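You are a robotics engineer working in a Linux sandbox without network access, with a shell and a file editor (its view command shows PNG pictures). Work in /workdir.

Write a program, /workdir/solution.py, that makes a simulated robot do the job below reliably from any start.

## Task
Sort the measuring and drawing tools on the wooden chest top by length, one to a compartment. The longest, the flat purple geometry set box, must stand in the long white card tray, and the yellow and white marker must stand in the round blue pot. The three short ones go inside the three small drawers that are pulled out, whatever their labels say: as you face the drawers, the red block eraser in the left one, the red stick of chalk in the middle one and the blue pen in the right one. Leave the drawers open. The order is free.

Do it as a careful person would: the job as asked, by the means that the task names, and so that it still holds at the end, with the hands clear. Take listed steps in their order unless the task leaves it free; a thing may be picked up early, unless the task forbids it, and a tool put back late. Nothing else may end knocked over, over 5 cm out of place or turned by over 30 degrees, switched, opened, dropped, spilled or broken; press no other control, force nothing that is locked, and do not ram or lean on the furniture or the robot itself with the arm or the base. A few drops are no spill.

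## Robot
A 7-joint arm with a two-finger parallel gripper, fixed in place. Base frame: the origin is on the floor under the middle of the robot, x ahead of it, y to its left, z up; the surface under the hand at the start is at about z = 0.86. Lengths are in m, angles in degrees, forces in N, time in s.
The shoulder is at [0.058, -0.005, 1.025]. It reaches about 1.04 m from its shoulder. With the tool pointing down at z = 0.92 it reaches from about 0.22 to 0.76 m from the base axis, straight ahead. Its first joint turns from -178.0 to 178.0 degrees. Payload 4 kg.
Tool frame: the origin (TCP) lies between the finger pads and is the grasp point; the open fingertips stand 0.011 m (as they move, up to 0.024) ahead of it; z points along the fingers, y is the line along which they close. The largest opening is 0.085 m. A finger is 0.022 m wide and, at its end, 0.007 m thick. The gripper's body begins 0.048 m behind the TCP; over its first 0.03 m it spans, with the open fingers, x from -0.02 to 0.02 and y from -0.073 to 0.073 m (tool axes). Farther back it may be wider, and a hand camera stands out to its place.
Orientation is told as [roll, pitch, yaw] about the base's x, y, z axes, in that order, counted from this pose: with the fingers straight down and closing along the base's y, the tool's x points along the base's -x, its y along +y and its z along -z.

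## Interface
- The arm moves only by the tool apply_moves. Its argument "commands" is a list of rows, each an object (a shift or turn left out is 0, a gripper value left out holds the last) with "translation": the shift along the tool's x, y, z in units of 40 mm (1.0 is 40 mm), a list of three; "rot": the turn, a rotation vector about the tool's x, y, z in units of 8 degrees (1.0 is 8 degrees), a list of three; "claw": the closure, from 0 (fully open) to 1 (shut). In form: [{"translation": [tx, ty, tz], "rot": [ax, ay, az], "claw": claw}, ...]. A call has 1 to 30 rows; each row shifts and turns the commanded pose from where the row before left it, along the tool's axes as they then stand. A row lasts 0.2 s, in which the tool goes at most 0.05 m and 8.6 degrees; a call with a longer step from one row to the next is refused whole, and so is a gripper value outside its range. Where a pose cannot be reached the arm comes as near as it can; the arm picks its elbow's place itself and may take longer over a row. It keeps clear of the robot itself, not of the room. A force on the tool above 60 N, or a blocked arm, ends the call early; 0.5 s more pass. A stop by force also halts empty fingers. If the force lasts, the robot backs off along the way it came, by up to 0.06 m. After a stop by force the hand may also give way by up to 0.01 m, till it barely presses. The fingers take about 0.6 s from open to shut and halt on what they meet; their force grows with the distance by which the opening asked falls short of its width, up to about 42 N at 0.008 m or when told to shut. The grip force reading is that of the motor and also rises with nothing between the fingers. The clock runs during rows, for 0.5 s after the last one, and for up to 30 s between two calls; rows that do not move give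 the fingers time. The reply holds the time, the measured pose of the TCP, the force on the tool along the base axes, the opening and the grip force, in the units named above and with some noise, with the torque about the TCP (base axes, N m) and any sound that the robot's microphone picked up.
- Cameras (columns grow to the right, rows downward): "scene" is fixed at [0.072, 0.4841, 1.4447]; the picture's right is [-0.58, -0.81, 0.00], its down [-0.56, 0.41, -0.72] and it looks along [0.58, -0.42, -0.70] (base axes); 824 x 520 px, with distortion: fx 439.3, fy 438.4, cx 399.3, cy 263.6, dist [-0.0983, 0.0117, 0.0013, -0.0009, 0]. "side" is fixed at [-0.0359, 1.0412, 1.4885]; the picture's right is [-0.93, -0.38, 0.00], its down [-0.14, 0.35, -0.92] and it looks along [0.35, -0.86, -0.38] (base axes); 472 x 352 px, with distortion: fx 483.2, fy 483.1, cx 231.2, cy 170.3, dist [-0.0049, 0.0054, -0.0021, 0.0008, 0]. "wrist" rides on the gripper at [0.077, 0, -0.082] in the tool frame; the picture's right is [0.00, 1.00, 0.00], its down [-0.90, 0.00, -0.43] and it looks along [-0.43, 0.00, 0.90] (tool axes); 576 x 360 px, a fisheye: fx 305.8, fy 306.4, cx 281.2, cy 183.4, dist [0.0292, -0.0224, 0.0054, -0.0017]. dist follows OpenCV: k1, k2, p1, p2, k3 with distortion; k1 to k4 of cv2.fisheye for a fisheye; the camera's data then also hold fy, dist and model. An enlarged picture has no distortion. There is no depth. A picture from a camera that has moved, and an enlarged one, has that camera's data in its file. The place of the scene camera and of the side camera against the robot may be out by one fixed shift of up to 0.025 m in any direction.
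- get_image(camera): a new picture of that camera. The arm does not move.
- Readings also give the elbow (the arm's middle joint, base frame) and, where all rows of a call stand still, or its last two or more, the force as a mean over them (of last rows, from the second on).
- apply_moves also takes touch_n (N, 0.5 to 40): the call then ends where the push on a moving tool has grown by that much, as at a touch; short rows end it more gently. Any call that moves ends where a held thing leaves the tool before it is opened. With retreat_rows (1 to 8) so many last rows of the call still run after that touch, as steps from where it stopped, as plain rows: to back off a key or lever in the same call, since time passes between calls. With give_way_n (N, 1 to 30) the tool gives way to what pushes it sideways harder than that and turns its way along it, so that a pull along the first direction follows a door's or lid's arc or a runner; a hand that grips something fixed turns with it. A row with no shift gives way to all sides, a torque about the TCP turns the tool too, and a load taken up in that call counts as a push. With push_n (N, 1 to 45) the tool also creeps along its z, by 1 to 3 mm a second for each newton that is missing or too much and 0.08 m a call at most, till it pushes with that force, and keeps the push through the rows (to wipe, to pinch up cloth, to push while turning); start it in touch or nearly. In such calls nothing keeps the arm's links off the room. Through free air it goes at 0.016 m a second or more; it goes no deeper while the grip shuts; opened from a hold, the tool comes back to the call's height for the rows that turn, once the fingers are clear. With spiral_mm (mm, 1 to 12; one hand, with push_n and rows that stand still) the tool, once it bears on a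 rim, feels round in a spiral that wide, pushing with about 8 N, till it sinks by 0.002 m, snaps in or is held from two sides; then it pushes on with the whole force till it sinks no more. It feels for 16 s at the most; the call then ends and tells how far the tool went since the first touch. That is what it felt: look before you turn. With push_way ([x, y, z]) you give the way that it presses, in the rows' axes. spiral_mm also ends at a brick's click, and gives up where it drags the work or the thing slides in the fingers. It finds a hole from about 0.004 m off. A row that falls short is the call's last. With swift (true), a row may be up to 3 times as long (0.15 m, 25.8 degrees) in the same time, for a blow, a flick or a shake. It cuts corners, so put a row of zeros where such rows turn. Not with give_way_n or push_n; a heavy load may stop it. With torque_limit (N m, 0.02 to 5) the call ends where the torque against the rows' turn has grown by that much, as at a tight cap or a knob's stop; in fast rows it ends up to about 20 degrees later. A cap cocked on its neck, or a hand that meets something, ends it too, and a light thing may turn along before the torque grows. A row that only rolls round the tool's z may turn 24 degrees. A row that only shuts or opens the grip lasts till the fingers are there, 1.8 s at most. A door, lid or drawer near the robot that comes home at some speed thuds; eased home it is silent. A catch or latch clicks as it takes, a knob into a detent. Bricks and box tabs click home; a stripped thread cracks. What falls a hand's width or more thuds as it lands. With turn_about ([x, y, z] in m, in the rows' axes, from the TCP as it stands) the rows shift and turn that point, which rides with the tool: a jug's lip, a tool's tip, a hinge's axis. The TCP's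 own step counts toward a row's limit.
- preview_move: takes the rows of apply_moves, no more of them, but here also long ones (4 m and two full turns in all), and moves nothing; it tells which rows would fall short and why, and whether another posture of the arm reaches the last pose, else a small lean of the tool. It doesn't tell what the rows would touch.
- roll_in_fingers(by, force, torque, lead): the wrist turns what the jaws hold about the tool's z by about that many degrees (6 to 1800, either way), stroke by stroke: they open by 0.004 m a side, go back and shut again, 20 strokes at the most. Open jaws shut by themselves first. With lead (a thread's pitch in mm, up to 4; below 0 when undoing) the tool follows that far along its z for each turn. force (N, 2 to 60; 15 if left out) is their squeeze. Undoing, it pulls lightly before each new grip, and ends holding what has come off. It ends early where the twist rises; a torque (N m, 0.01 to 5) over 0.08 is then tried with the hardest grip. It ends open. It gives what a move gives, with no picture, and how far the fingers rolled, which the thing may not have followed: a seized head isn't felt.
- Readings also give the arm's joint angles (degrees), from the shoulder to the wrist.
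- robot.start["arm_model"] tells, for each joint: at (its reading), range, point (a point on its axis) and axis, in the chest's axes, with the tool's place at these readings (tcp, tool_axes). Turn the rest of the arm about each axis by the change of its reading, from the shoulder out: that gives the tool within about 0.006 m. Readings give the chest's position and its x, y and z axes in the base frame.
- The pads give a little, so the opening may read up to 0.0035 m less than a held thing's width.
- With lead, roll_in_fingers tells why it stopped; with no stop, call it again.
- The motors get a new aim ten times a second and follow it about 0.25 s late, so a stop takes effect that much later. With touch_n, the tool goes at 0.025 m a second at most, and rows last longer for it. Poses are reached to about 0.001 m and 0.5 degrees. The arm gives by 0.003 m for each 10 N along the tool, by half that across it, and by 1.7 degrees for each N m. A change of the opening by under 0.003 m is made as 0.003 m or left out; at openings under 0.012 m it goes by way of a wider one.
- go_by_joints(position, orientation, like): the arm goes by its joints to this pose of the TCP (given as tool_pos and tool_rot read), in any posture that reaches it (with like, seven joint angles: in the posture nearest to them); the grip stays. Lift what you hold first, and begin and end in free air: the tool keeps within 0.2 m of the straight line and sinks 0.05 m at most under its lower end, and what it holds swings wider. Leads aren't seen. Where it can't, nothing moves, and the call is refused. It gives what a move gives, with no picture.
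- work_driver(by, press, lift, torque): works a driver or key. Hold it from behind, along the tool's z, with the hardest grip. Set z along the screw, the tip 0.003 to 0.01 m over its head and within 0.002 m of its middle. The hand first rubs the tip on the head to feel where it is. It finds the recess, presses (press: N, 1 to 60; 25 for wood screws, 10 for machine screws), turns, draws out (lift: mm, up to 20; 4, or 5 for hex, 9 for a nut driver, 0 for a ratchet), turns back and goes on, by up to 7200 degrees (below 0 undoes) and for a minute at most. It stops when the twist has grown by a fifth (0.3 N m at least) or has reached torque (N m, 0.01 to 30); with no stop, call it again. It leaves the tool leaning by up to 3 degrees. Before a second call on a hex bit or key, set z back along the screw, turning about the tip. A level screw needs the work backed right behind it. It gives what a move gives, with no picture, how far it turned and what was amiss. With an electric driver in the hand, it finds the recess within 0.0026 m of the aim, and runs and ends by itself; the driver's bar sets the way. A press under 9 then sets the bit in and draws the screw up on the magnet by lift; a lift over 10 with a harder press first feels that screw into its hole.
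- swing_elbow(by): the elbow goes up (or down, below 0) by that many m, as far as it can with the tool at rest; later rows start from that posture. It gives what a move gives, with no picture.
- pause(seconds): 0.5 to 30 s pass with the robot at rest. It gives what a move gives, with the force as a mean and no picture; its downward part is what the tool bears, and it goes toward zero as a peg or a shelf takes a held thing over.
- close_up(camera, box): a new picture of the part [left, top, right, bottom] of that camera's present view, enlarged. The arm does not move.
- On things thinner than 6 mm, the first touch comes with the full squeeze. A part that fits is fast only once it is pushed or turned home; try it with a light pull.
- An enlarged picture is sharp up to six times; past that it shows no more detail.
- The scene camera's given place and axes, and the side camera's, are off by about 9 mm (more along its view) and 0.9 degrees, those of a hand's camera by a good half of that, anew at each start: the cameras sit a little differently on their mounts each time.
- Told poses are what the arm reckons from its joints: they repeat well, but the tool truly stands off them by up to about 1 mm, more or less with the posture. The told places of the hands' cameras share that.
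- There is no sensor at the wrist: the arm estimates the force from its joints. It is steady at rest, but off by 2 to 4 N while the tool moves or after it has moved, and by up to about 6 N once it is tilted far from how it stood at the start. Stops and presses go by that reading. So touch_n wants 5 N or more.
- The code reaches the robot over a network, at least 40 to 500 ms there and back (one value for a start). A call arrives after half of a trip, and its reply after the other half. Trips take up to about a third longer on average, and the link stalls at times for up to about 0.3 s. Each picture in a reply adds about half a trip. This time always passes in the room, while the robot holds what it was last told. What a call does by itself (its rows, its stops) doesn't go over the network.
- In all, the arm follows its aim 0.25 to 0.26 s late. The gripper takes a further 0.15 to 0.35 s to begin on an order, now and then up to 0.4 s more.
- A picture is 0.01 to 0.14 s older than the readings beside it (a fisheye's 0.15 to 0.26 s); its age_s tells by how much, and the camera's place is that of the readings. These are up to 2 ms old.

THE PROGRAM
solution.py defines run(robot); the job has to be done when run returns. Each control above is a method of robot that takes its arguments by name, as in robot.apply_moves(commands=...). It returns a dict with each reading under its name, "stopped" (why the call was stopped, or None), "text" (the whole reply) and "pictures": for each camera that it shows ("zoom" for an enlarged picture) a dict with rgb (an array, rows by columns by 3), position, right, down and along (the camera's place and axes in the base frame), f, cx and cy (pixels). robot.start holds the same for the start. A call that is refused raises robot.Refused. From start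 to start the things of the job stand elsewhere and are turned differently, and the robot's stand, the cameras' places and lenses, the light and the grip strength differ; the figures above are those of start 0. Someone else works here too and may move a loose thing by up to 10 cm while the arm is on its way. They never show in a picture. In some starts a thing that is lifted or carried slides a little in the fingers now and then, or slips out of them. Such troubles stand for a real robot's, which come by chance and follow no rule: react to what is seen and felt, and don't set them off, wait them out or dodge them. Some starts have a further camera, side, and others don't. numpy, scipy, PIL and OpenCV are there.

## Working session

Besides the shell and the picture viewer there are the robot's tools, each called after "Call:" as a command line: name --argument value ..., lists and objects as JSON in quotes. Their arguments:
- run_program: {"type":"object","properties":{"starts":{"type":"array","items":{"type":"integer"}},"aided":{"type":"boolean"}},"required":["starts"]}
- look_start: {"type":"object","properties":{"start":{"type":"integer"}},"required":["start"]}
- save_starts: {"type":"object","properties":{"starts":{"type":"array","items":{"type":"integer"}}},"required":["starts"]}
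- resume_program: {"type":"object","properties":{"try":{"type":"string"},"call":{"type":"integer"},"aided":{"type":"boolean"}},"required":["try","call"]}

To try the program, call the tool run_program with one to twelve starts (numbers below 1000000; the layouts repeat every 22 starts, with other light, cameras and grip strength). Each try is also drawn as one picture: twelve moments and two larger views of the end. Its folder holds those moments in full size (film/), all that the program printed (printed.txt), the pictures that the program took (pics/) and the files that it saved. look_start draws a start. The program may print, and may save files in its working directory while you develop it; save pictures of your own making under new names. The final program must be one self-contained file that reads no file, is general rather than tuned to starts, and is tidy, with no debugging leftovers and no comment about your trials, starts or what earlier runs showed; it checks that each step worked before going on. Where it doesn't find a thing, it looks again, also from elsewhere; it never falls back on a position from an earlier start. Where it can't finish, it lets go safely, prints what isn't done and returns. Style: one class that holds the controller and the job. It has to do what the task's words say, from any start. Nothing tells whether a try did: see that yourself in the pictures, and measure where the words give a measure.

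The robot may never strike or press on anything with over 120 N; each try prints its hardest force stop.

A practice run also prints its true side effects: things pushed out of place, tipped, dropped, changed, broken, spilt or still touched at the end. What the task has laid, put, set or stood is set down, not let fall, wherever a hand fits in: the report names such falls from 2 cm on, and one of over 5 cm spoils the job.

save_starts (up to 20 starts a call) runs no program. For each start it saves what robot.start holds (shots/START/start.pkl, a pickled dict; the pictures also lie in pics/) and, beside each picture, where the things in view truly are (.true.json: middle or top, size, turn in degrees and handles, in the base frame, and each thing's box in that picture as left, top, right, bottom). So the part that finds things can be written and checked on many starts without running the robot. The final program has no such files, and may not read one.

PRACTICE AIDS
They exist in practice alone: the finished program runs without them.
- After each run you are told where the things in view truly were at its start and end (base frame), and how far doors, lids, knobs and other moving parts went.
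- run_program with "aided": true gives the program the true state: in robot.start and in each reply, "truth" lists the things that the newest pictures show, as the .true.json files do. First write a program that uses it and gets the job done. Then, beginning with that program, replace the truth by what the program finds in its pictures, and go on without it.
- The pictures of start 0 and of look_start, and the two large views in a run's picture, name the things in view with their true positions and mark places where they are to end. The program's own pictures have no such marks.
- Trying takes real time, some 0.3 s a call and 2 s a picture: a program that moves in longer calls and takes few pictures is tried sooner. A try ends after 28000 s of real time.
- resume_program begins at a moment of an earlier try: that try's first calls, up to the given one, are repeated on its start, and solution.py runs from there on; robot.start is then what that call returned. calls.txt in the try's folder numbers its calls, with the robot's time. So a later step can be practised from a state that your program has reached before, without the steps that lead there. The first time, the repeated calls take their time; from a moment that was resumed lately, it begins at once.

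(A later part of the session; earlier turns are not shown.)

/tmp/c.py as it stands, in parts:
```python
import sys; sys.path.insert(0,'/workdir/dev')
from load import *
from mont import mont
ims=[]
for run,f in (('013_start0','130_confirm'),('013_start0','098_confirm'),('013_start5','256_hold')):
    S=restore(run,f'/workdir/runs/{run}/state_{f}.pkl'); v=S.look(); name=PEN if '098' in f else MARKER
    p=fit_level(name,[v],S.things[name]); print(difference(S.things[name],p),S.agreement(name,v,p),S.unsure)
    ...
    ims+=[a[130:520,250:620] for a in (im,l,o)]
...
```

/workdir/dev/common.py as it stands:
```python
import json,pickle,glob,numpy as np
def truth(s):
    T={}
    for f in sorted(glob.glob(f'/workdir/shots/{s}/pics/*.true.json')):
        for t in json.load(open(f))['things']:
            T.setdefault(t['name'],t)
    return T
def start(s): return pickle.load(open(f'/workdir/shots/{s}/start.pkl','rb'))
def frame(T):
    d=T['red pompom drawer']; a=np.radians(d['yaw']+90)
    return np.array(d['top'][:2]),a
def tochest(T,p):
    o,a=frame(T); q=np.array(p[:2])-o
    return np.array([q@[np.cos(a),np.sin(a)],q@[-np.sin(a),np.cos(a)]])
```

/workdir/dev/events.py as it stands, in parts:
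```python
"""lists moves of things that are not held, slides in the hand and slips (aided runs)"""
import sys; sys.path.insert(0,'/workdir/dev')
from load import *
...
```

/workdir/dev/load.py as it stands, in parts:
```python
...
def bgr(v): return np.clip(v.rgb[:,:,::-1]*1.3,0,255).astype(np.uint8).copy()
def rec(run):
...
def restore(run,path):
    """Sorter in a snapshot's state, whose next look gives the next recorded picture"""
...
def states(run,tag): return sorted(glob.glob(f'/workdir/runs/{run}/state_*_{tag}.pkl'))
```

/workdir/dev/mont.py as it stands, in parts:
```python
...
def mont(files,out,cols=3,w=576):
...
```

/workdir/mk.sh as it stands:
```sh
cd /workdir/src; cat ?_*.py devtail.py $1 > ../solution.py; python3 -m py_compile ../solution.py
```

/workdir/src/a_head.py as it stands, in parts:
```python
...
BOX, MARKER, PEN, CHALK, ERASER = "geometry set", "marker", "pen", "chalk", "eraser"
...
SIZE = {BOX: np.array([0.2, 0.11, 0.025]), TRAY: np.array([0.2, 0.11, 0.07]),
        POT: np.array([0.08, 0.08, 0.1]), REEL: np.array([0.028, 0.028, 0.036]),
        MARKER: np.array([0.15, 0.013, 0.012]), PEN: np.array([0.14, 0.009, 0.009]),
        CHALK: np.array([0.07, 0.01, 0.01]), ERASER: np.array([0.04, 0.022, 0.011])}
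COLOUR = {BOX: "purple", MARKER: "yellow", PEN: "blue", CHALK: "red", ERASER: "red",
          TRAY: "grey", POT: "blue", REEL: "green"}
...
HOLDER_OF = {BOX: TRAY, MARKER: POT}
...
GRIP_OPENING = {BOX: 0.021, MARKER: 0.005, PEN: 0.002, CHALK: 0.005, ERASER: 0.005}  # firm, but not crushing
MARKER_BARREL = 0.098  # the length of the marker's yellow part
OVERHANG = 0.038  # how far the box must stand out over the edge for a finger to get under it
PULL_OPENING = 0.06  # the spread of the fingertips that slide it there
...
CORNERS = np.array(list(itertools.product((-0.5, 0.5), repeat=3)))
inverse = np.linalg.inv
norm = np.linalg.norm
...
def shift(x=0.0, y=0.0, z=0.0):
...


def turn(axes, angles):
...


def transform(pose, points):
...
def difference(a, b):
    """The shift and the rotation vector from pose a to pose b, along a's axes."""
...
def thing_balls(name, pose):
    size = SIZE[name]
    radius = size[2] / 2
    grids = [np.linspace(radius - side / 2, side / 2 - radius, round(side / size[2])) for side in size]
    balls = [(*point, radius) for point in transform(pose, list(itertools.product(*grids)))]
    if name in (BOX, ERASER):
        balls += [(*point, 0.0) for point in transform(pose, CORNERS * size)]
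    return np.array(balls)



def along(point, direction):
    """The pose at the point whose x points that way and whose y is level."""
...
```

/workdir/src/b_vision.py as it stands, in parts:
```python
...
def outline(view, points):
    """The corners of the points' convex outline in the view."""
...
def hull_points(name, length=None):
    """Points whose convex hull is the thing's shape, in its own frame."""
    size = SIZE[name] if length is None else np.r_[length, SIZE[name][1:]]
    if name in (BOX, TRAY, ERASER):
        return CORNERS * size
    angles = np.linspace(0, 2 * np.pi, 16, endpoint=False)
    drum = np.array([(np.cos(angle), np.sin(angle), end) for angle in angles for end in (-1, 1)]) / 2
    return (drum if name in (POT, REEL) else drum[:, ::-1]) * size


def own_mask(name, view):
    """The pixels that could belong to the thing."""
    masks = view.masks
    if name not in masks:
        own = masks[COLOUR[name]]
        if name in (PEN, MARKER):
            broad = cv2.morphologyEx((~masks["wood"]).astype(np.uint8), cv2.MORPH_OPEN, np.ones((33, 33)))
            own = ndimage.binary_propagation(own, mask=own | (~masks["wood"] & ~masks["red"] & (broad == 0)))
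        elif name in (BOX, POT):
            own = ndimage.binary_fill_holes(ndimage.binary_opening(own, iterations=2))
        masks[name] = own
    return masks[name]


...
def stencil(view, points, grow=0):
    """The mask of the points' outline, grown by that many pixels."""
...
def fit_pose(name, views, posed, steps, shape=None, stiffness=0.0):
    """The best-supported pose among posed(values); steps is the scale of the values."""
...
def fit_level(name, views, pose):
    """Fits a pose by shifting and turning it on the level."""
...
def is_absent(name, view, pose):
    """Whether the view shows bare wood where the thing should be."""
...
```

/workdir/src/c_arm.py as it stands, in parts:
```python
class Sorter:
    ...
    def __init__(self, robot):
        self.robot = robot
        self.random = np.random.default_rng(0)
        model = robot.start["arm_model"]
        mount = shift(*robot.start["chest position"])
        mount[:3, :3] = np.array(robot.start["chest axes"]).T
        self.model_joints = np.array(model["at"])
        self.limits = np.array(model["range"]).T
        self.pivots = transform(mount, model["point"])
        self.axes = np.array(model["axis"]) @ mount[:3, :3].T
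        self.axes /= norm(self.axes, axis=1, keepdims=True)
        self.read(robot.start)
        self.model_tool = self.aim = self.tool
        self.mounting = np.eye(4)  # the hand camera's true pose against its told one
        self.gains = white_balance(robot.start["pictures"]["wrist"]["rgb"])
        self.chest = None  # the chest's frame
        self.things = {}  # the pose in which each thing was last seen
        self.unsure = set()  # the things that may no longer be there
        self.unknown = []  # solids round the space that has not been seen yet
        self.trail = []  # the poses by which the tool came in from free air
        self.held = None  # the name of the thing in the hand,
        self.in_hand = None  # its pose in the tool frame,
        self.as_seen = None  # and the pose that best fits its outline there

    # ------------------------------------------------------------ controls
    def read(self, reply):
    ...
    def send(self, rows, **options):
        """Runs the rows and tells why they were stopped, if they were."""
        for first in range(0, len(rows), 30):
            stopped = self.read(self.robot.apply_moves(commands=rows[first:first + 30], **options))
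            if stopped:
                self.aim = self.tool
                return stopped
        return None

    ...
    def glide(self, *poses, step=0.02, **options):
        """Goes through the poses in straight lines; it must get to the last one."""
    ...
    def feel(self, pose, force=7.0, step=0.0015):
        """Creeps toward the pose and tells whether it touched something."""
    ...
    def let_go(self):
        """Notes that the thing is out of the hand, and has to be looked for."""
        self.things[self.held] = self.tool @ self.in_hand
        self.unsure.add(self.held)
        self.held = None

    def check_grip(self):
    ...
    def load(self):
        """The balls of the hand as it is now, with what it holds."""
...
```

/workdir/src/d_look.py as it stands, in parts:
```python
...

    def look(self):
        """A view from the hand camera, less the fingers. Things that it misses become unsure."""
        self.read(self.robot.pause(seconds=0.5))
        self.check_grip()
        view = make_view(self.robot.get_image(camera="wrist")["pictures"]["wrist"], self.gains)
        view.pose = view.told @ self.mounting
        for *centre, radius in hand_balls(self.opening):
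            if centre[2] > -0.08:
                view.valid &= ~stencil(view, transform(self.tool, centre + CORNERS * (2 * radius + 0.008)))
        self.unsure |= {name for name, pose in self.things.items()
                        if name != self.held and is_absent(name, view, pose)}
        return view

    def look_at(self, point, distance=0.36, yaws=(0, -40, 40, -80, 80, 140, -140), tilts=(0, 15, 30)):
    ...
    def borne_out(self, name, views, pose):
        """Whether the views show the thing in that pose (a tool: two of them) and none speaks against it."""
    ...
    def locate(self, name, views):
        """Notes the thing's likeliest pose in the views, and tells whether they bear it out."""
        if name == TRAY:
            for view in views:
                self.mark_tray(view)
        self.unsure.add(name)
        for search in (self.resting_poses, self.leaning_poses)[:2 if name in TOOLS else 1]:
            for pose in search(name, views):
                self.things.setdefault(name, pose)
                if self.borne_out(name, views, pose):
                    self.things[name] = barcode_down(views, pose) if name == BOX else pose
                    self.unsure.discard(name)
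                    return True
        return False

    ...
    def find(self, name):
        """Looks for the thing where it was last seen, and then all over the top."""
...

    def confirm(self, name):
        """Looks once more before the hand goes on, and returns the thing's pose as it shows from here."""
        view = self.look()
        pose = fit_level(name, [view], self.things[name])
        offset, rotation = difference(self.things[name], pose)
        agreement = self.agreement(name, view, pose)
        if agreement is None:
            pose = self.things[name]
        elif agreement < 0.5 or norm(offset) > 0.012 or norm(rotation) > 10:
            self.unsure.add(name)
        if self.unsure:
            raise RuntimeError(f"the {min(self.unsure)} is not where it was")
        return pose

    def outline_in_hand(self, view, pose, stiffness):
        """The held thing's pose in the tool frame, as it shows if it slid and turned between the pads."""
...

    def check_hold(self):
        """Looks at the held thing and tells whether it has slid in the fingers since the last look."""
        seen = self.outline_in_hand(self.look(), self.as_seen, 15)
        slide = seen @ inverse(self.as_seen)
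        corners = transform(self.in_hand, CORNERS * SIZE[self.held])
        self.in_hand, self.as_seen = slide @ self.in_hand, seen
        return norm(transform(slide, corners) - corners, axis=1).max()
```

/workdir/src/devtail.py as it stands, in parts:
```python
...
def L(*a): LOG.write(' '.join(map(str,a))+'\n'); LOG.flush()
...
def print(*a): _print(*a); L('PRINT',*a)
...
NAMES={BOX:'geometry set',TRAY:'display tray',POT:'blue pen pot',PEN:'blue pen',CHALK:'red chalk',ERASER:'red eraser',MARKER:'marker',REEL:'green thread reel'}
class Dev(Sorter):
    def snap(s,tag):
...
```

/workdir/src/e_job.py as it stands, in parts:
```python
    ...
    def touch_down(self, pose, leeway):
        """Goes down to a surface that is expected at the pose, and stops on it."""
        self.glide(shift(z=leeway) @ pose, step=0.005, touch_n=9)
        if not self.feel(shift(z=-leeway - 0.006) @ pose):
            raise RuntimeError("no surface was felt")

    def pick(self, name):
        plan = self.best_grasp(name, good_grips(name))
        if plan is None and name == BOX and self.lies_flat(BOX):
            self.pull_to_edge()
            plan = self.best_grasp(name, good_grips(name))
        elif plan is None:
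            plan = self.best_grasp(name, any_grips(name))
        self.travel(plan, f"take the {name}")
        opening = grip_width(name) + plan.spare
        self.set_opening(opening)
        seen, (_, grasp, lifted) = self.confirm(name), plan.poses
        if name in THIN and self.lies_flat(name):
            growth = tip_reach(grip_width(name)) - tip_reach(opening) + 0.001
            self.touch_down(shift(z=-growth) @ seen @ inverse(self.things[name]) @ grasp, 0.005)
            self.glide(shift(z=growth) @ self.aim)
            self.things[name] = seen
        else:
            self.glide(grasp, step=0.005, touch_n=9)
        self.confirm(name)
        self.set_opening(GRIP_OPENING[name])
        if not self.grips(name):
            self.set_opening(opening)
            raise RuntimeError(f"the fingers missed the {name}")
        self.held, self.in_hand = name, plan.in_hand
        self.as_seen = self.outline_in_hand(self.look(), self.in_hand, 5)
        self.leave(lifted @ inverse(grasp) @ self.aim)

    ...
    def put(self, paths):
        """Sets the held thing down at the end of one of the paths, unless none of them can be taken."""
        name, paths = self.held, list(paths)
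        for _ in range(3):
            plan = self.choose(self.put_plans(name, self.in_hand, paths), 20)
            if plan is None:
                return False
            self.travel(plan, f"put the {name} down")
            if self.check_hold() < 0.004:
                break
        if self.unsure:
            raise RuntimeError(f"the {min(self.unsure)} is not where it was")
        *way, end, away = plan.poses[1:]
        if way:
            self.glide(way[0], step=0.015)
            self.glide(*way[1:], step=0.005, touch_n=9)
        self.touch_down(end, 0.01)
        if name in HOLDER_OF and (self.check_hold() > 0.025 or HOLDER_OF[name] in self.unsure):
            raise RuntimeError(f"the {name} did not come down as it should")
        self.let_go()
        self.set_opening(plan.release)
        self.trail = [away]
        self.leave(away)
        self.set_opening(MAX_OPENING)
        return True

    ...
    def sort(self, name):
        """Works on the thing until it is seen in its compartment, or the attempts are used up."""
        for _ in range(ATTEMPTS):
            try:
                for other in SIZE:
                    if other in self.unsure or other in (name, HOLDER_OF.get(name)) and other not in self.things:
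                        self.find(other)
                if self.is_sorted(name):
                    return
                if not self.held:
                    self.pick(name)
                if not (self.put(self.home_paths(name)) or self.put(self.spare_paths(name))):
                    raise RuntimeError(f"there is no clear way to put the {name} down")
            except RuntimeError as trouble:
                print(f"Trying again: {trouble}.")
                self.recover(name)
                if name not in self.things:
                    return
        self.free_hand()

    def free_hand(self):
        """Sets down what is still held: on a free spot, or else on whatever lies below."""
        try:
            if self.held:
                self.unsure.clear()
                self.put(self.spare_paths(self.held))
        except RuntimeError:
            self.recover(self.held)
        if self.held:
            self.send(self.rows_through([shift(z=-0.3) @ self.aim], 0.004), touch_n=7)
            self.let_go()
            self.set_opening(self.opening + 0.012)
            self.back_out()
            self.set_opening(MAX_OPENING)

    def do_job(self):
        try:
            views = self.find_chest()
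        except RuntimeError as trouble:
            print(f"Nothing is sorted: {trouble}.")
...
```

View /workdir/viz/m.jpg

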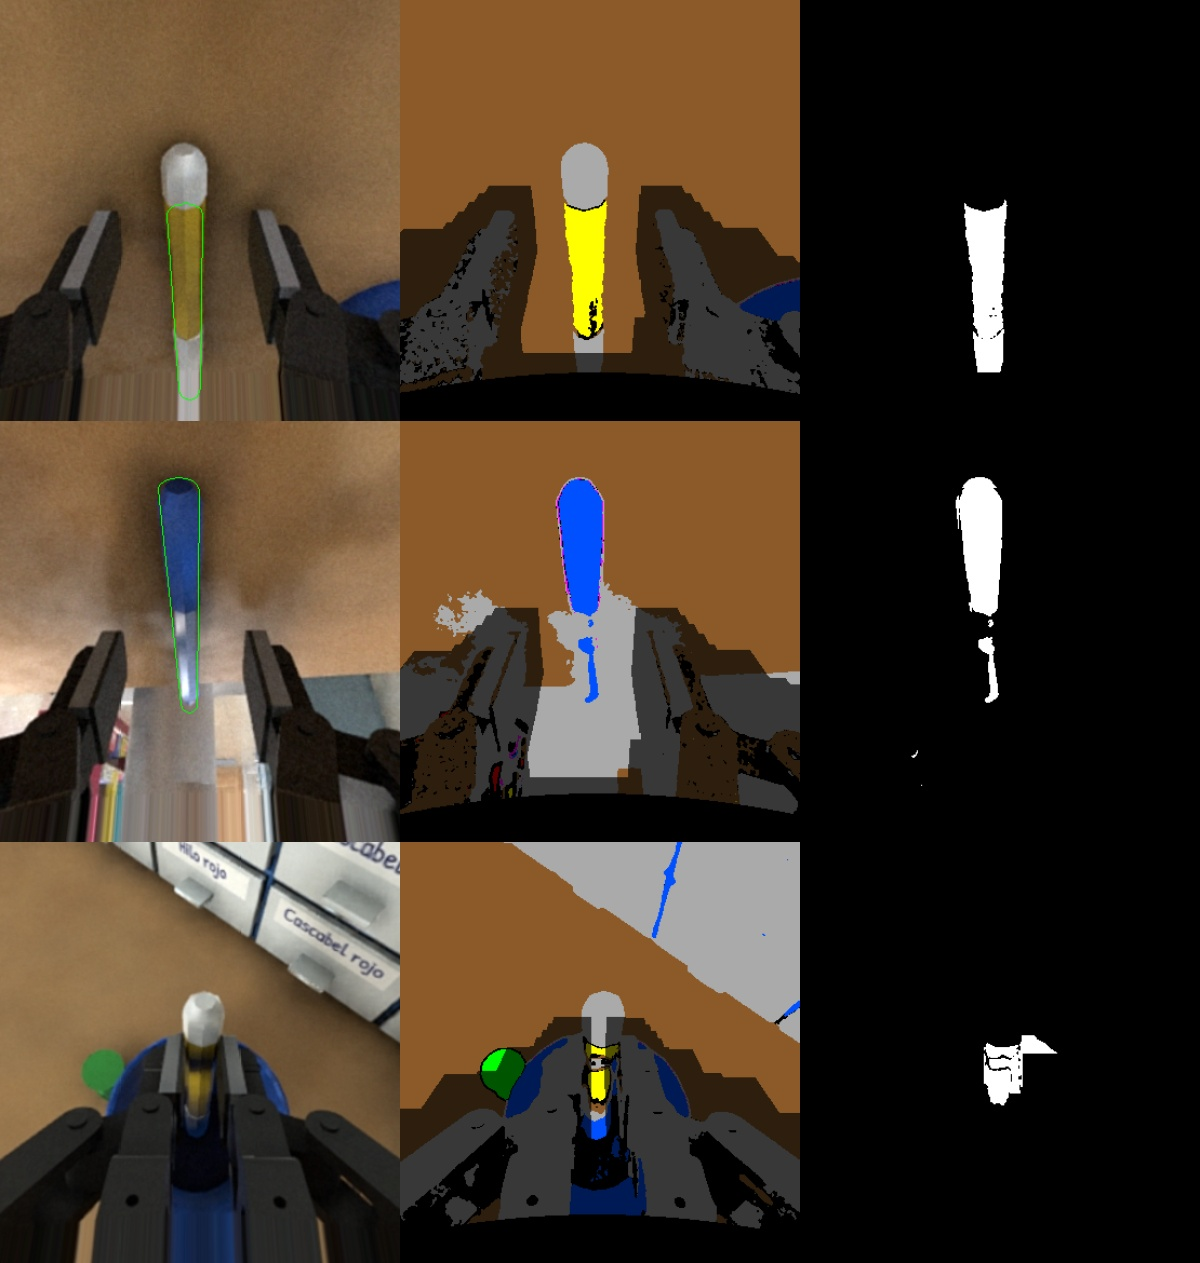

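```bash
cd /workdir; grep -h "@ hold" runs/013_start*/log.txt runs/012*/log.txt runs/011*/log.txt; python3 dev/events.py runs/013_start5 runs/013_start0 | grep HELD | cut -c1-170 | head -30
```

```text
@ hold eraser 0.8 [-0.6 -0.1 21.7] [-0.2 -0.6 22. ]
@ hold chalk 0.6 [-0.2 -0.1 22.3] [-0.  -0.8 21.7]
@ hold pen 2.4 [ 1.1  0.5 24.9] [ 0.9 -0.3 25.9]
@ hold geometry set 2.3 [-39.5  -0.5  47.6] [-39.1   0.6  47. ]
@ hold geometry set 1.7 [-39.6  -0.   46.8] [-39.6   0.1  46.4]
@ hold eraser 1.0 [-0.7 -0.4 21.8] [-2.9 -0.7 21.8]
@ hold chalk 0.9 [-0.2 -0.4 22.3] [-2.1  0.3 22.5]
@ hold pen 2.7 [-10.1   0.1  32.6] [-4.5 -0.7 28.6]
@ hold pen 15.4 [-10.1  -0.2  29.6] [-6.3 -0.8 29.1]
@ hold pen 8.1 [-11.8  -0.2  28.8] [-5.2 -0.7 28.9]
@ hold pen 6.2 [-13.5   0.1  28.1] [-5.4 -0.6 28.7]
@ hold pen 5.3 [-14.2  -0.1  27.3] [-4.8 -0.8 29.4]
@ hold pen 3.8 [-15.    0.2  26.7] [-5.  -0.6 28.4]
@ hold pen 6.0 [-11.6  -0.8  32.8] [-3.9 -1.8 28.2]
@ hold pen 3.4 [-13.   -0.4  32.9] [-4.  -0.7 28.5]
@ hold marker 4.9 [-37.2  -0.8  44.4] [-33.2   0.1  44.3]
@ hold marker 1.8 [-38.7  -1.   45.2] [-33.    0.2  44.5]
@ hold marker 11.0 [-36.4  -0.5  48.7] [-33.3   0.4  44. ]
@ hold marker 12.1 [-38.5  -0.2  44.5] [-33.8  -0.5  43.8]
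@ hold marker 1.3 [-38.9  -0.4  44.2] [-33.7  -0.8  43.7]
@ hold marker 12.0 [-35.5  -0.2  47.4] [-33.7  -0.5  43.5]
@ hold marker 2.9 [-42.9   0.   50.9] [-41.1   0.7  51. ]
@ hold marker 0.5 [-43.2  -0.   51.3] [-41.6   1.1  51. ]
@ hold geometry set 3.8 [-41.3  -0.5  46.3] [-40.9   0.7  48. ]
@ hold geometry set 0.8 [-41.2  -0.9  46.7] [-40.    0.3  49. ]
   #217 t488.9 ap blue pen HELD25.1 [-0.047 -0.118  0.033] -> [-0.046 -0.118  0.016] -20.0 60 inhand [-3. -1. 30.] [-5. -1. 26.]
   #319 t716.7 go marker HELD15.4 [-0.202  0.288  0.186] -> [-0.166  0.366  0.212] 90.0 50 inhand [-43.   0.  49.] [-41.   1.  52.]
```

```bash
cd /workdir; sed -n 173,246p runs/013_start5/log.txt | grep -v "  T " | cut -c1-150
```

```text
@ ===== pick pen
@ travel take the pen cost 0.0
# 147 go t338 cpu2 [-294.8  -32.    94.6] w85.1 0.1 F [-2  0  2] [ 23  18  22 114 -38  69 -44] dl1  
# 148 ap t339  [-294.8  -31.9   94.4] w43.6 0.1 F [-1  0  1]   
# 150 get_image
@ confirm [3.6 1.5 0. ] 0.1 err [-5.1  5.5  0.5]
# 151 ap t345  [-282.1   12.2   29.1] w43.6 0.1 F [0 0 4]   
# 152 ap t347  [-281.7   11.5   24.4] w43.6 0.2 F [-2 -2  4]  stopped in row 7: the force on the tool chang 
# 153 ap t348  [-281.9   12.    27.3] w43.6 0.1 F [ 0 -1  2]   
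# 155 get_image
@ confirm [ 1.2 -0.2  0. ] 0.2 err [-5.4  6.7  0.5]
# 156 ap t350  [-281.9   12.    27.2] w10.1 22.7 F [-1 -2  2]   
# 158 get_image
# 159 ap t354  [-281.9   12.6  117.3] w10.1 22.3 F [ 0 -1  1]   
@ travel put the pen down cost 2.6
# 160 go t359  [-224.7 -120.6  143.9] w10.1 22.5 F [0 0 4] [  32   14   21  102  -20   59 -112] dl1  
# 162 get_image
@ hold pen 2.7 [-10.1   0.1  32.6] [-4.5 -0.7 28.6]
# 163 ap t363  [-121.1 -119.1  148.2] w10.1 22.7 F [-1  0  3]   
# 164 ap t367  [ -59.8 -120.5   91.8] w10.1 22.8 F [-2 -2  2]   
# 165 ap t369  [ -56.6 -122.2   60.8] w10.1 23.1 F [ 0 -1  4]   
# 166 ap t374  [ -56.2 -121.8   38.1] w10.1 22.6 F [-2 -1  8]   
PRINT Trying again: no surface was felt.
# 167 ap t380  [ -72.7 -119.7  114. ] w8.8 19.4 F [-2 -1  3]   
# 168 ap t386  [-226.  -119.6  141.4] w8.8 19.4 F [-2 -1  2]   
@ travel put the pen down cost 2.6
# 169 go t388  [-226.2 -120.8  143.8] w8.8 19.9 F [-1 -1  3] [  32   14   21  101  -19   60 -113] dl0  
# 171 get_image
@ hold pen 15.4 [-10.1  -0.2  29.6] [-6.3 -0.8 29.1]
@ travel put the pen down cost 3.3
# 172 go t391  [-224.  -120.1  132. ] w8.8 19.9 F [-1 -1  2] [  33   16   21  101  -18   60 -116] dl0  
# 174 get_image
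@ hold pen 8.1 [-11.8  -0.2  28.8] [-5.2 -0.7 28.9]
@ put False
@ travel put the pen down cost 0.0
# 175 go t396  [-268.8 -152.9  109.1] w8.8 19.3 F [-1  0  1] [ 22  17  21 104 -24  62 -80] dl2  
# 177 get_image
@ hold pen 6.2 [-13.5   0.1  28.1] [-5.4 -0.6 28.7]
@ travel put the pen down cost 0.0
# 178 go t399  [-267.6 -153.1  109.7] w8.8 19.6 F [-1  0  3] [ 25  17  21 103 -20  61 -84] dl2  
# 180 get_image
@ hold pen 5.3 [-14.2  -0.1  27.3] [-4.8 -0.8 29.4]
@ travel put the pen down cost 0.0
# 181 go t403  [-268.1 -152.2  109.6] w8.8 19.2 F [-1 -1  1] [ 28  18  22 102 -16  62 -89] dl0  
# 183 get_image
@ hold pen 3.8 [-15.    0.2  26.7] [-5.  -0.6 28.4]
# 184 ap t408  [-267.2 -152.3   39.3] w8.8 19.5 F [0 0 4]   
# 185 ap t411  [-267.6 -152.2   28.5] w8.8 19.3 F [ 0 -2  4]  stopped in row 11: the force on the tool chan 
# 186 ap t412  [-267.6 -152.3   28.5] w19.6 0.0 F [ 1 -1  3]   
# 187 ap t415  [-270.1 -154.4  150.4] w19.6 0.0 F [-3 -2  2]   
# 188 ap t417  [-270.  -154.2  150.1] w85.1 0.0 F [-3 -2  2]   
@ put True
# 189 go t428  [-320.5 -251.7  175.8] w85.1 0.0 F [-3 -1  2] [-45  43 -38  77 -22  92 120] dl0  
# 191 get_image
# 192 go t443  [-303.4  -53.6  195.9] w85.1 0.1 F [ 1 -1  0] [ -22   19 -105  124   62   82 -122] dl2  
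# 194 get_image
@ locate pen 2 True [-256. -146.    4.] rise 0 err [0.1 2.1 0.5] 
@ ===== pick pen
```

```bash
cd /workdir; cat > /tmp/h.py <<'EOF'
import sys; sys.path.insert(0,'/workdir/dev')
from load import *
from mont import mont
ims=[]
for run in sys.argv[1:]:
    R=rec(run); puts=states(run,'put'); base={}
    for f in states(run,'hold'):
        S=restore(run,f); n0=S.n
        # the reference picture: first get_image after the last closing
        close=max(n for n,nm,kw,r in R if n<n0 and nm=='apply_moves' and 'claw' in kw['commands'][0])
        if close not in base:
            p=min(p for p in puts if int(os.path.basename(p).split('_')[1])>close); ih=pickle.load(open(p,'rb'))['in_hand']
            S2=restore(run,f); S2.robot.cur=R[close+1][3]; S2.robot.pic=R[close+2][3]; v=S2.look(); base[close]=(ih,S2.outline_in_hand(v,ih,10))
            im=bgr(v); cv2.polylines(im,[outline(v,transform(S2.tool@base[close][1],hull_points(S.held))).astype(np.int32)],True,(0,0,255))
            if S.held in (PEN,MARKER): ims.append(im[110:480,340:520])
        ih,ref=base[close]; v=S.look(); seen=S.outline_in_hand(v,ih,10); c=CORNERS*SIZE[S.held]
        o,r=difference(ref,seen); print(run,n0,S.held,'%.1f'%(1000*norm(transform(seen,c)-transform(ref,c),axis=1).max()),(o*1000).round(1),r.round(1))
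        im=bgr(v); cv2.polylines(im,[outline(v,transform(S.tool@seen,hull_points(S.held))).astype(np.int32)],True,(0,255,0)); im=im[110:480,340:520].copy(); cv2.putText(im,str(n0),(5,22),0,0.7,(0,255,255),2)
        if S.held in (PEN,MARKER): ims.append(im)
mont(ims[:24],'/workdir/viz/m.jpg',8,180)
EOF
python3 /tmp/h.py 013_start0 013_start5
```

```text
013_start0 46 eraser 0.7 [ 0.6 -0.1 -0. ] [0.  0.7 0. ]
013_start0 75 chalk 0.6 [ 0.2 -0.1 -0. ] [-0.   0.8 -0. ]
013_start0 107 pen 2.3 [-1.2  0.5 -0. ] [ 0.   1.5 -0. ]
013_start0 292 geometry set 2.2 [ 0.5 -0.5 -0.5] [0.  0.  0.7]
013_start0 296 geometry set 1.1 [0.4 0.2 0. ] [0.  0.  0.3]
013_start5 46 eraser 1.0 [ 0.9 -0.4  0. ] [-0.  -0.1  0. ]
013_start5 108 chalk 0.7 [-0.1 -0.5  0. ] [ 0.  -0.7  0. ]
013_start5 162 pen 2.5 [1.6 0.  0.4] [-0.  -1.2 -0. ]
013_start5 171 pen 20.0 [ 0.3 -0.1  4.2] [ -0.  -12.9   0. ]
013_start5 174 pen 20.3 [ 0.3 -0.2  4.3] [ -0.  -13.1   0. ]
013_start5 177 pen 19.3 [ 0.3 -0.   4.1] [ -0.  -12.5  -0. ]
013_start5 180 pen 20.8 [ 0.3 -0.1  4.4] [ -0.  -13.4  -0. ]
013_start5 183 pen 20.8 [0.3 0.1 4.4] [ -0.  -13.4  -0. ]
013_start5 210 pen 7.0 [ 3.5 -0.8  1.4] [-0.  -3.7  0. ]
013_start5 213 pen 6.2 [ 3.  -0.4  1.2] [-0.  -3.4  0. ]
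013_start5 248 marker 3.9 [ 1.  -0.8  1.4] [-0.  -1.7  0. ]
013_start5 254 marker 4.3 [ 1.2 -0.7  1.6] [-0.  -1.9  0. ]
013_start5 258 marker 7.7 [-0.4  0.  -2.9] [-0.   3.6  0. ]
013_start5 278 marker 5.6 [0.6 0.1 2.1] [-0.  -2.6  0. ]
013_start5 284 marker 7.4 [ 1.  -0.2  2.8] [-0.  -3.4  0. ]
013_start5 288 marker 6.7 [-1.2 -0.  -2.4] [-0.   3.1 -0. ]
013_start5 322 marker 26.4 [ 0.3  0.3 11.3] [  0.  -11.5  -0. ]
013_start5 326 marker 11.2 [-0.1  0.1  4.8] [ 0.  -4.9  0. ]
013_start5 373 geometry set 3.8 [-1.3  0.6 -0.5] [-0.  -0.  -1.2]
013_start5 377 geometry set 3.3 [-1.2  0.4 -0.9] [ 0.  -0.  -1.1]
```

View /workdir/viz/m.jpg

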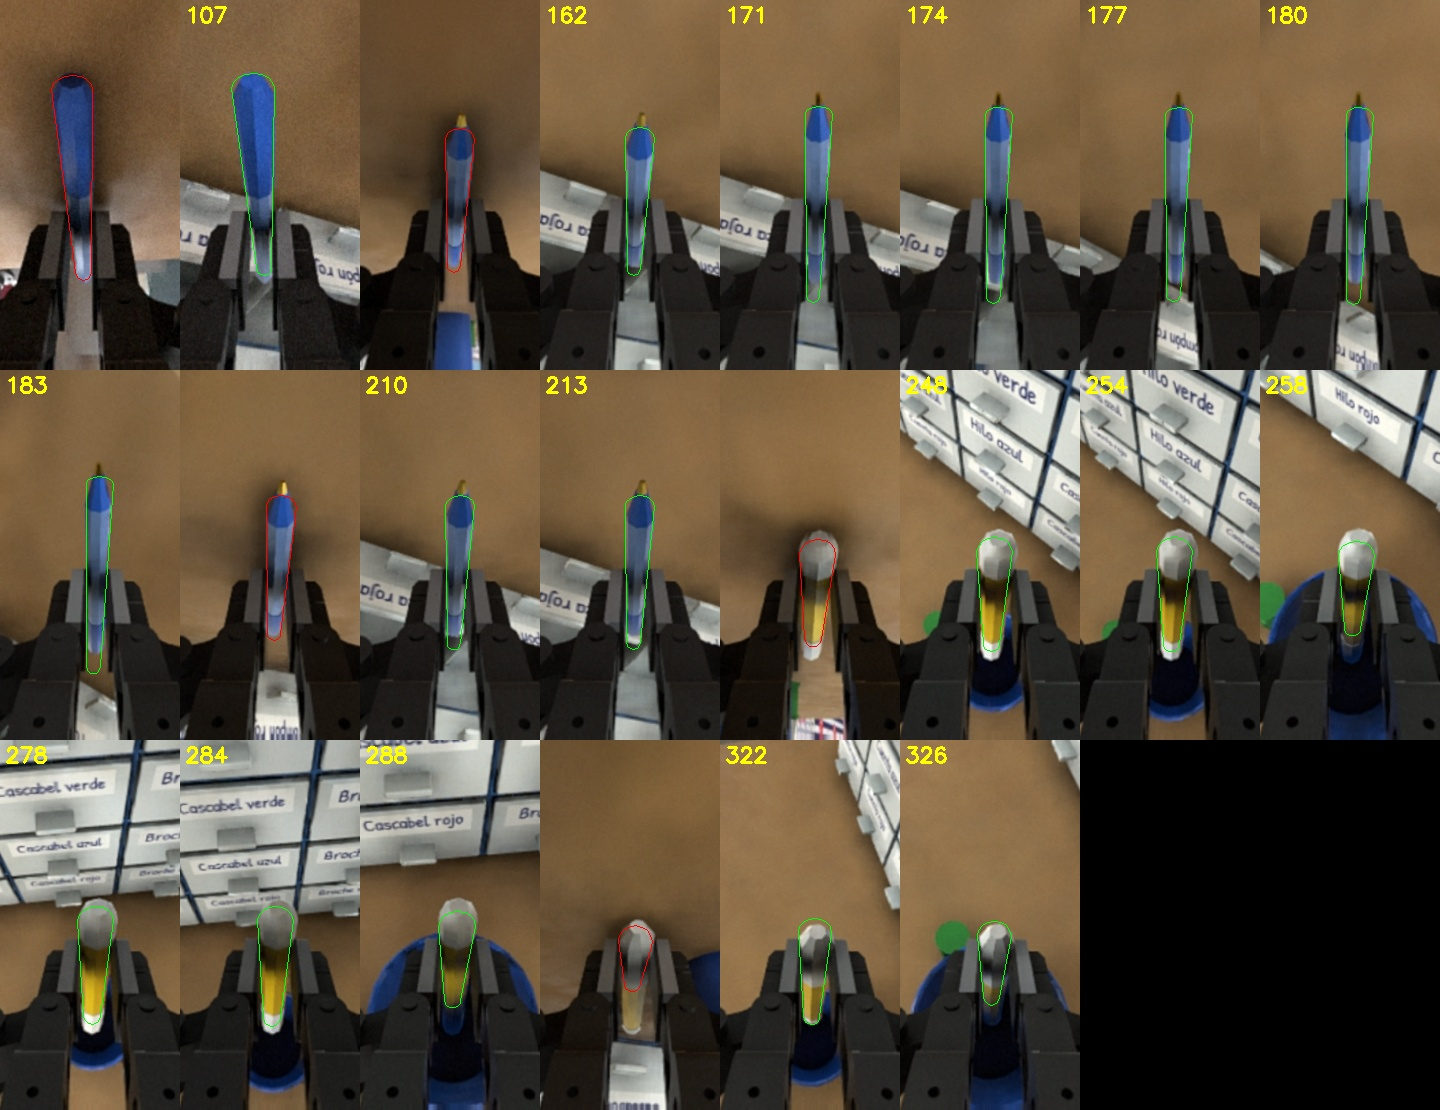

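```bash
cd /workdir; python3 - <<'EOF'
import re
p='src/a_head.py'; s=open(p).read()
s=s.replace('''MARKER_BARREL = 0.098  # the length of the marker's yellow part
''','''MARKER_BARREL, PEN_BARREL = 0.098, 0.13  # the lengths of their coloured parts
''')
s=s.replace("    return np.array(balls)\n\n\n\n","    return np.array(balls)\n\n\n")
open(p,'w').write(s)
p='src/b_vision.py'; s=open(p).read()
s=s.replace('''    size = SIZE[name] if length is None else np.r_[length, SIZE[name][1:]]
''','''    size = np.r_[length or (PEN_BARREL if name == PEN else SIZE[name][0]), SIZE[name][1:]]
''')
s=s.replace('''            broad = cv2.morphologyEx((~masks["wood"]).astype(np.uint8), cv2.MORPH_OPEN, np.ones((33, 33)))
''','''            width = 33 if name == PEN else max(33, int(3 * ndimage.distance_transform_edt(own).max()))
            broad = cv2.morphologyEx((~masks["wood"]).astype(np.uint8), cv2.MORPH_OPEN, np.ones((width, width)))
''')
open(p,'w').write(s)
EOF
sed -i 's/ih,ref=base\[close\];/ih,ref=base[close]; ref=ih;/' /tmp/h.py; python3 /tmp/h.py 013_start0 013_start5; python3 /tmp/c.py
```

```text
013_start0 46 eraser 2.8 [ 1.7 -0.3 -0.2] [-0.   4.6  0. ]
013_start0 75 chalk 2.3 [ 1.9 -0.7  0.1] [-0.  -1.5 -0. ]
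013_start0 107 pen 10.2 [-7.3 -0.4  0.4] [ 0.   5.5 -0. ]
013_start0 292 geometry set 3.6 [-0.  -0.6 -0.9] [0.  0.  1.5]
013_start0 296 geometry set 2.3 [-0.1  0.1 -0.4] [0.  0.  1.1]
013_start5 46 eraser 3.9 [ 2.8  0.3 -0.3] [-0.   5.2 -0. ]
013_start5 108 chalk 2.5 [1.8 0.6 0.1] [ 0.  -2.1 -0. ]
013_start5 162 pen 4.2 [2.1 0.9 0.7] [-0.  -2.3  0. ]
013_start5 171 pen 19.8 [0.5 0.7 3.4] [ -0.  -13.4   0. ]
013_start5 174 pen 20.1 [0.2 0.6 3.4] [ -0.  -13.7   0. ]
013_start5 177 pen 19.2 [0.2 0.8 3.2] [ -0. -13.  -0.]
013_start5 180 pen 20.9 [0.3 0.7 3.6] [ -0.  -14.2  -0. ]
013_start5 183 pen 20.6 [0.5 0.9 3.5] [ -0. -14.  -0.]
013_start5 210 pen 6.5 [2.3 0.5 1.2] [-0. -4.  0.]
013_start5 213 pen 6.7 [2.1 0.9 1.2] [-0.  -4.1  0. ]
013_start5 248 marker 9.2 [ 3.3 -0.  -3.2] [ 0.  4. -0.]
013_start5 254 marker 9.0 [ 3.5  0.  -3.1] [-0.   3.8  0. ]
013_start5 258 marker 19.7 [ 1.5  0.8 -7.4] [ 0.   9.3 -0. ]
013_start5 278 marker 7.3 [ 3.   0.8 -2.5] [-0.   3.1  0. ]
013_start5 284 marker 6.1 [ 3.5  0.5 -1.9] [-0.   2.3 -0. ]
013_start5 288 marker 18.4 [ 0.8  0.7 -6.9] [-0.   8.8 -0. ]
013_start5 322 marker 8.5 [ 2.1  0.1 -3.5] [-0.   3.6 -0. ]
013_start5 326 marker 23.0 [ 0.  -0.  -9.7] [ 0.  10.2 -0. ]
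013_start5 373 geometry set 3.3 [-0.9  0.6  0.8] [-0.  -0.  -1.1]
013_start5 377 geometry set 2.7 [-0.9  0.4  0.3] [ 0.  -0.  -0.9]
(array([-0.0017,  0.    ,  0.    ]), array([0.   , 0.   , 0.215])) 1.0 set()
(array([-0.0035, -0.0001,  0.    ]), array([0.    , 0.    , 0.0275])) 0.7575757575757576 set()
(array([-0., -0.,  0.]), array([ 0.,  0., -0.])) None {'pot'}
```

```bash
cd /workdir; cat > dev/ed.py <<'EOF'
def sub(f,a,b):
    p='/workdir/src/'+f; s=open(p).read(); assert s.count(a)==1,(f,s.count(a),a); open(p,'w').write(s.replace(a,b))
def cut(f,a,z,b):
    """replace from a up to (not including) z; z=None: to the end"""
    p='/workdir/src/'+f; s=open(p).read(); assert s.count(a)==1,(f,s.count(a),a); i=s.index(a); j=len(s) if z is None else s.index(z,i); open(p,'w').write(s[:i]+b+s[j:])
EOF
cd dev; python3 - <<'EOF'
from ed import *
sub('c_arm.py','''        self.held = None  # the name of the thing in the hand,
        self.in_hand = None  # its pose in the tool frame,
        self.as_seen = None  # and the pose that best fits its outline there
''','''        self.held = None  # the name of the thing in the hand
        self.in_hand = None  # its pose in the tool frame
''')
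sub('c_arm.py','''        self.unknown = []  # solids''','''        self.stayed = dict.fromkeys(SIZE, 0)  # how often each was then found in the same place
        self.unknown = []  # solids''')
sub('c_arm.py','''        self.unsure.add(self.held)
''','''        self.unsure.add(self.held)
        self.stayed[self.held] = 0
''')
sub('d_look.py','''        self.unsure |= {name for name, pose in self.things.items()
                        if name != self.held and is_absent(name, view, pose)}
        return view
''','''        if self.held:
            view.masks["wood"] &= ~stencil(view, transform(self.tool @ self.in_hand, hull_points(self.held)), 3)
        for name, pose in self.things.items():
            if name != self.held and is_absent(name, view, pose):
                self.doubt(name)
        return view

    def doubt(self, name):
        """Notes that the thing has to be looked for, unless that has proved needless twice."""
        if self.stayed[name] < 2:
            self.unsure.add(name)

    def check_scene(self):
        if self.unsure:
            raise RuntimeError(f"the {min(self.unsure)} is not where it was")
''')
sub('d_look.py','''                self.things.setdefault(name, pose)
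                if self.borne_out(name, views, pose):
''','''                self.things.setdefault(name, pose)
                if self.borne_out(name, views, pose):
                    self.stayed[name] = self.stayed[name] + 1 if norm(pose[:3, 3] - before[:3, 3]) < 0.006 else 0
''')
sub('d_look.py','''        self.unsure.add(name)
        for search in''','''        self.unsure.add(name)
        before = self.things.get(name, np.eye(4))
        for search in''')
cut('d_look.py','    def confirm(',None,'''    def clear_doubts(self, *needed):
        """Finds all things that are unsure, and those that are needed and were not seen yet."""
        for _ in SIZE:
            for name in SIZE:
                if name in self.unsure or name in needed and name not in self.things:
                    self.find(name)
                    break

    def confirm(self, name):
        """Looks once more before the hand goes on, and returns the thing's pose as it shows from here."""
        view = self.look()
        pose = fit_level(name, [view], self.things[name])
        offset, rotation = difference(self.things[name], pose)
        agreement = self.agreement(name, view, pose)
        fits = (agreement or 0) > 0.5 and norm(offset) < (0.02 if name == BOX else 0.012) and norm(rotation) < 10
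        if not fits and agreement is not None:
            self.doubt(name)
        self.check_scene()
        return pose if fits else self.things[name]

    def has_slid(self, tolerance):
        """Looks whether the held thing has slid or turned between the pads, and notes how it sits then."""
        name, view, pads = self.held, self.look(), shift(z=0.018)

        def posed(values):
            slid = shift(0, values[0], values[3] if name == BOX else 0)
            return self.tool @ slid @ pads @ turn("y", values[1]) @ inverse(pads) @ self.in_hand @ shift(values[2])

        view.masks[name] = view.masks[COLOUR[name]]
        shape = hull_points(name, MARKER_BARREL if name == MARKER else None)
        seen = inverse(self.tool) @ fit_pose(name, [view], posed, np.array([0.001, 5, 0.005, 0.005]), shape, 10)
        slide = norm(transform(seen, shape) - transform(self.in_hand, shape), axis=1).max()
        if slide > tolerance:
            self.in_hand = seen
        return slide > tolerance
''')
sub('e_job.py','''        """Goes down to a surface that is expected at the pose, and stops on it."""
        self.glide(shift(z=leeway) @ pose, step=0.005, touch_n=9)
        if not self.feel(shift(z=-leeway - 0.006) @ pose):
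''','''        """Goes down to a surface that is expected at the pose, and stops on it. A held thing may give way."""
        self.glide(shift(z=leeway) @ pose, step=0.005, touch_n=9)
        if not self.feel(shift(z=-leeway - 0.006) @ pose) and not self.held:
''')
sub('e_job.py','''        self.as_seen = self.outline_in_hand(self.look(), self.in_hand, 5)
''','')
sub('e_job.py','''            if self.check_hold() < 0.004:
                break
        if self.unsure:
            raise RuntimeError(f"the {min(self.unsure)} is not where it was")
''','''            if not self.has_slid(0.007 if name == BOX else 0.013):
                break
        self.check_scene()
''')
sub('e_job.py','''        if name in HOLDER_OF and (self.check_hold() > 0.025 or HOLDER_OF[name] in self.unsure):''',
'''        if name in HOLDER_OF and (self.has_slid(0.04) or HOLDER_OF[name] in self.unsure):''')
sub('e_job.py','''                for other in SIZE:
                    if other in self.unsure or other in (name, HOLDER_OF.get(name)) and other not in self.things:
                        self.find(other)
''','''                self.clear_doubts(name, HOLDER_OF.get(name))
''')
cut('devtail.py','    def check_hold(','    def look(','''    def has_slid(s,tol):
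        s.snap('hold'); r=super().has_slid(tol); t=s.robot.T.get(NAMES[s.held])
        L('@ hold',s.held,'SLID' if r else '',(s.in_hand[:3,3]*1000).round(1),None if t is None else (transform(inverse(s.tool),t[:3])*1000).round(1)); return r
''')
EOF
sh /workdir/mk.sh; df -h /workdir | tail -1; du -sh /workdir/runs
```

```text
/dev/vda        252G  2.2G   79G   3% /
679M	/workdir/runs
```

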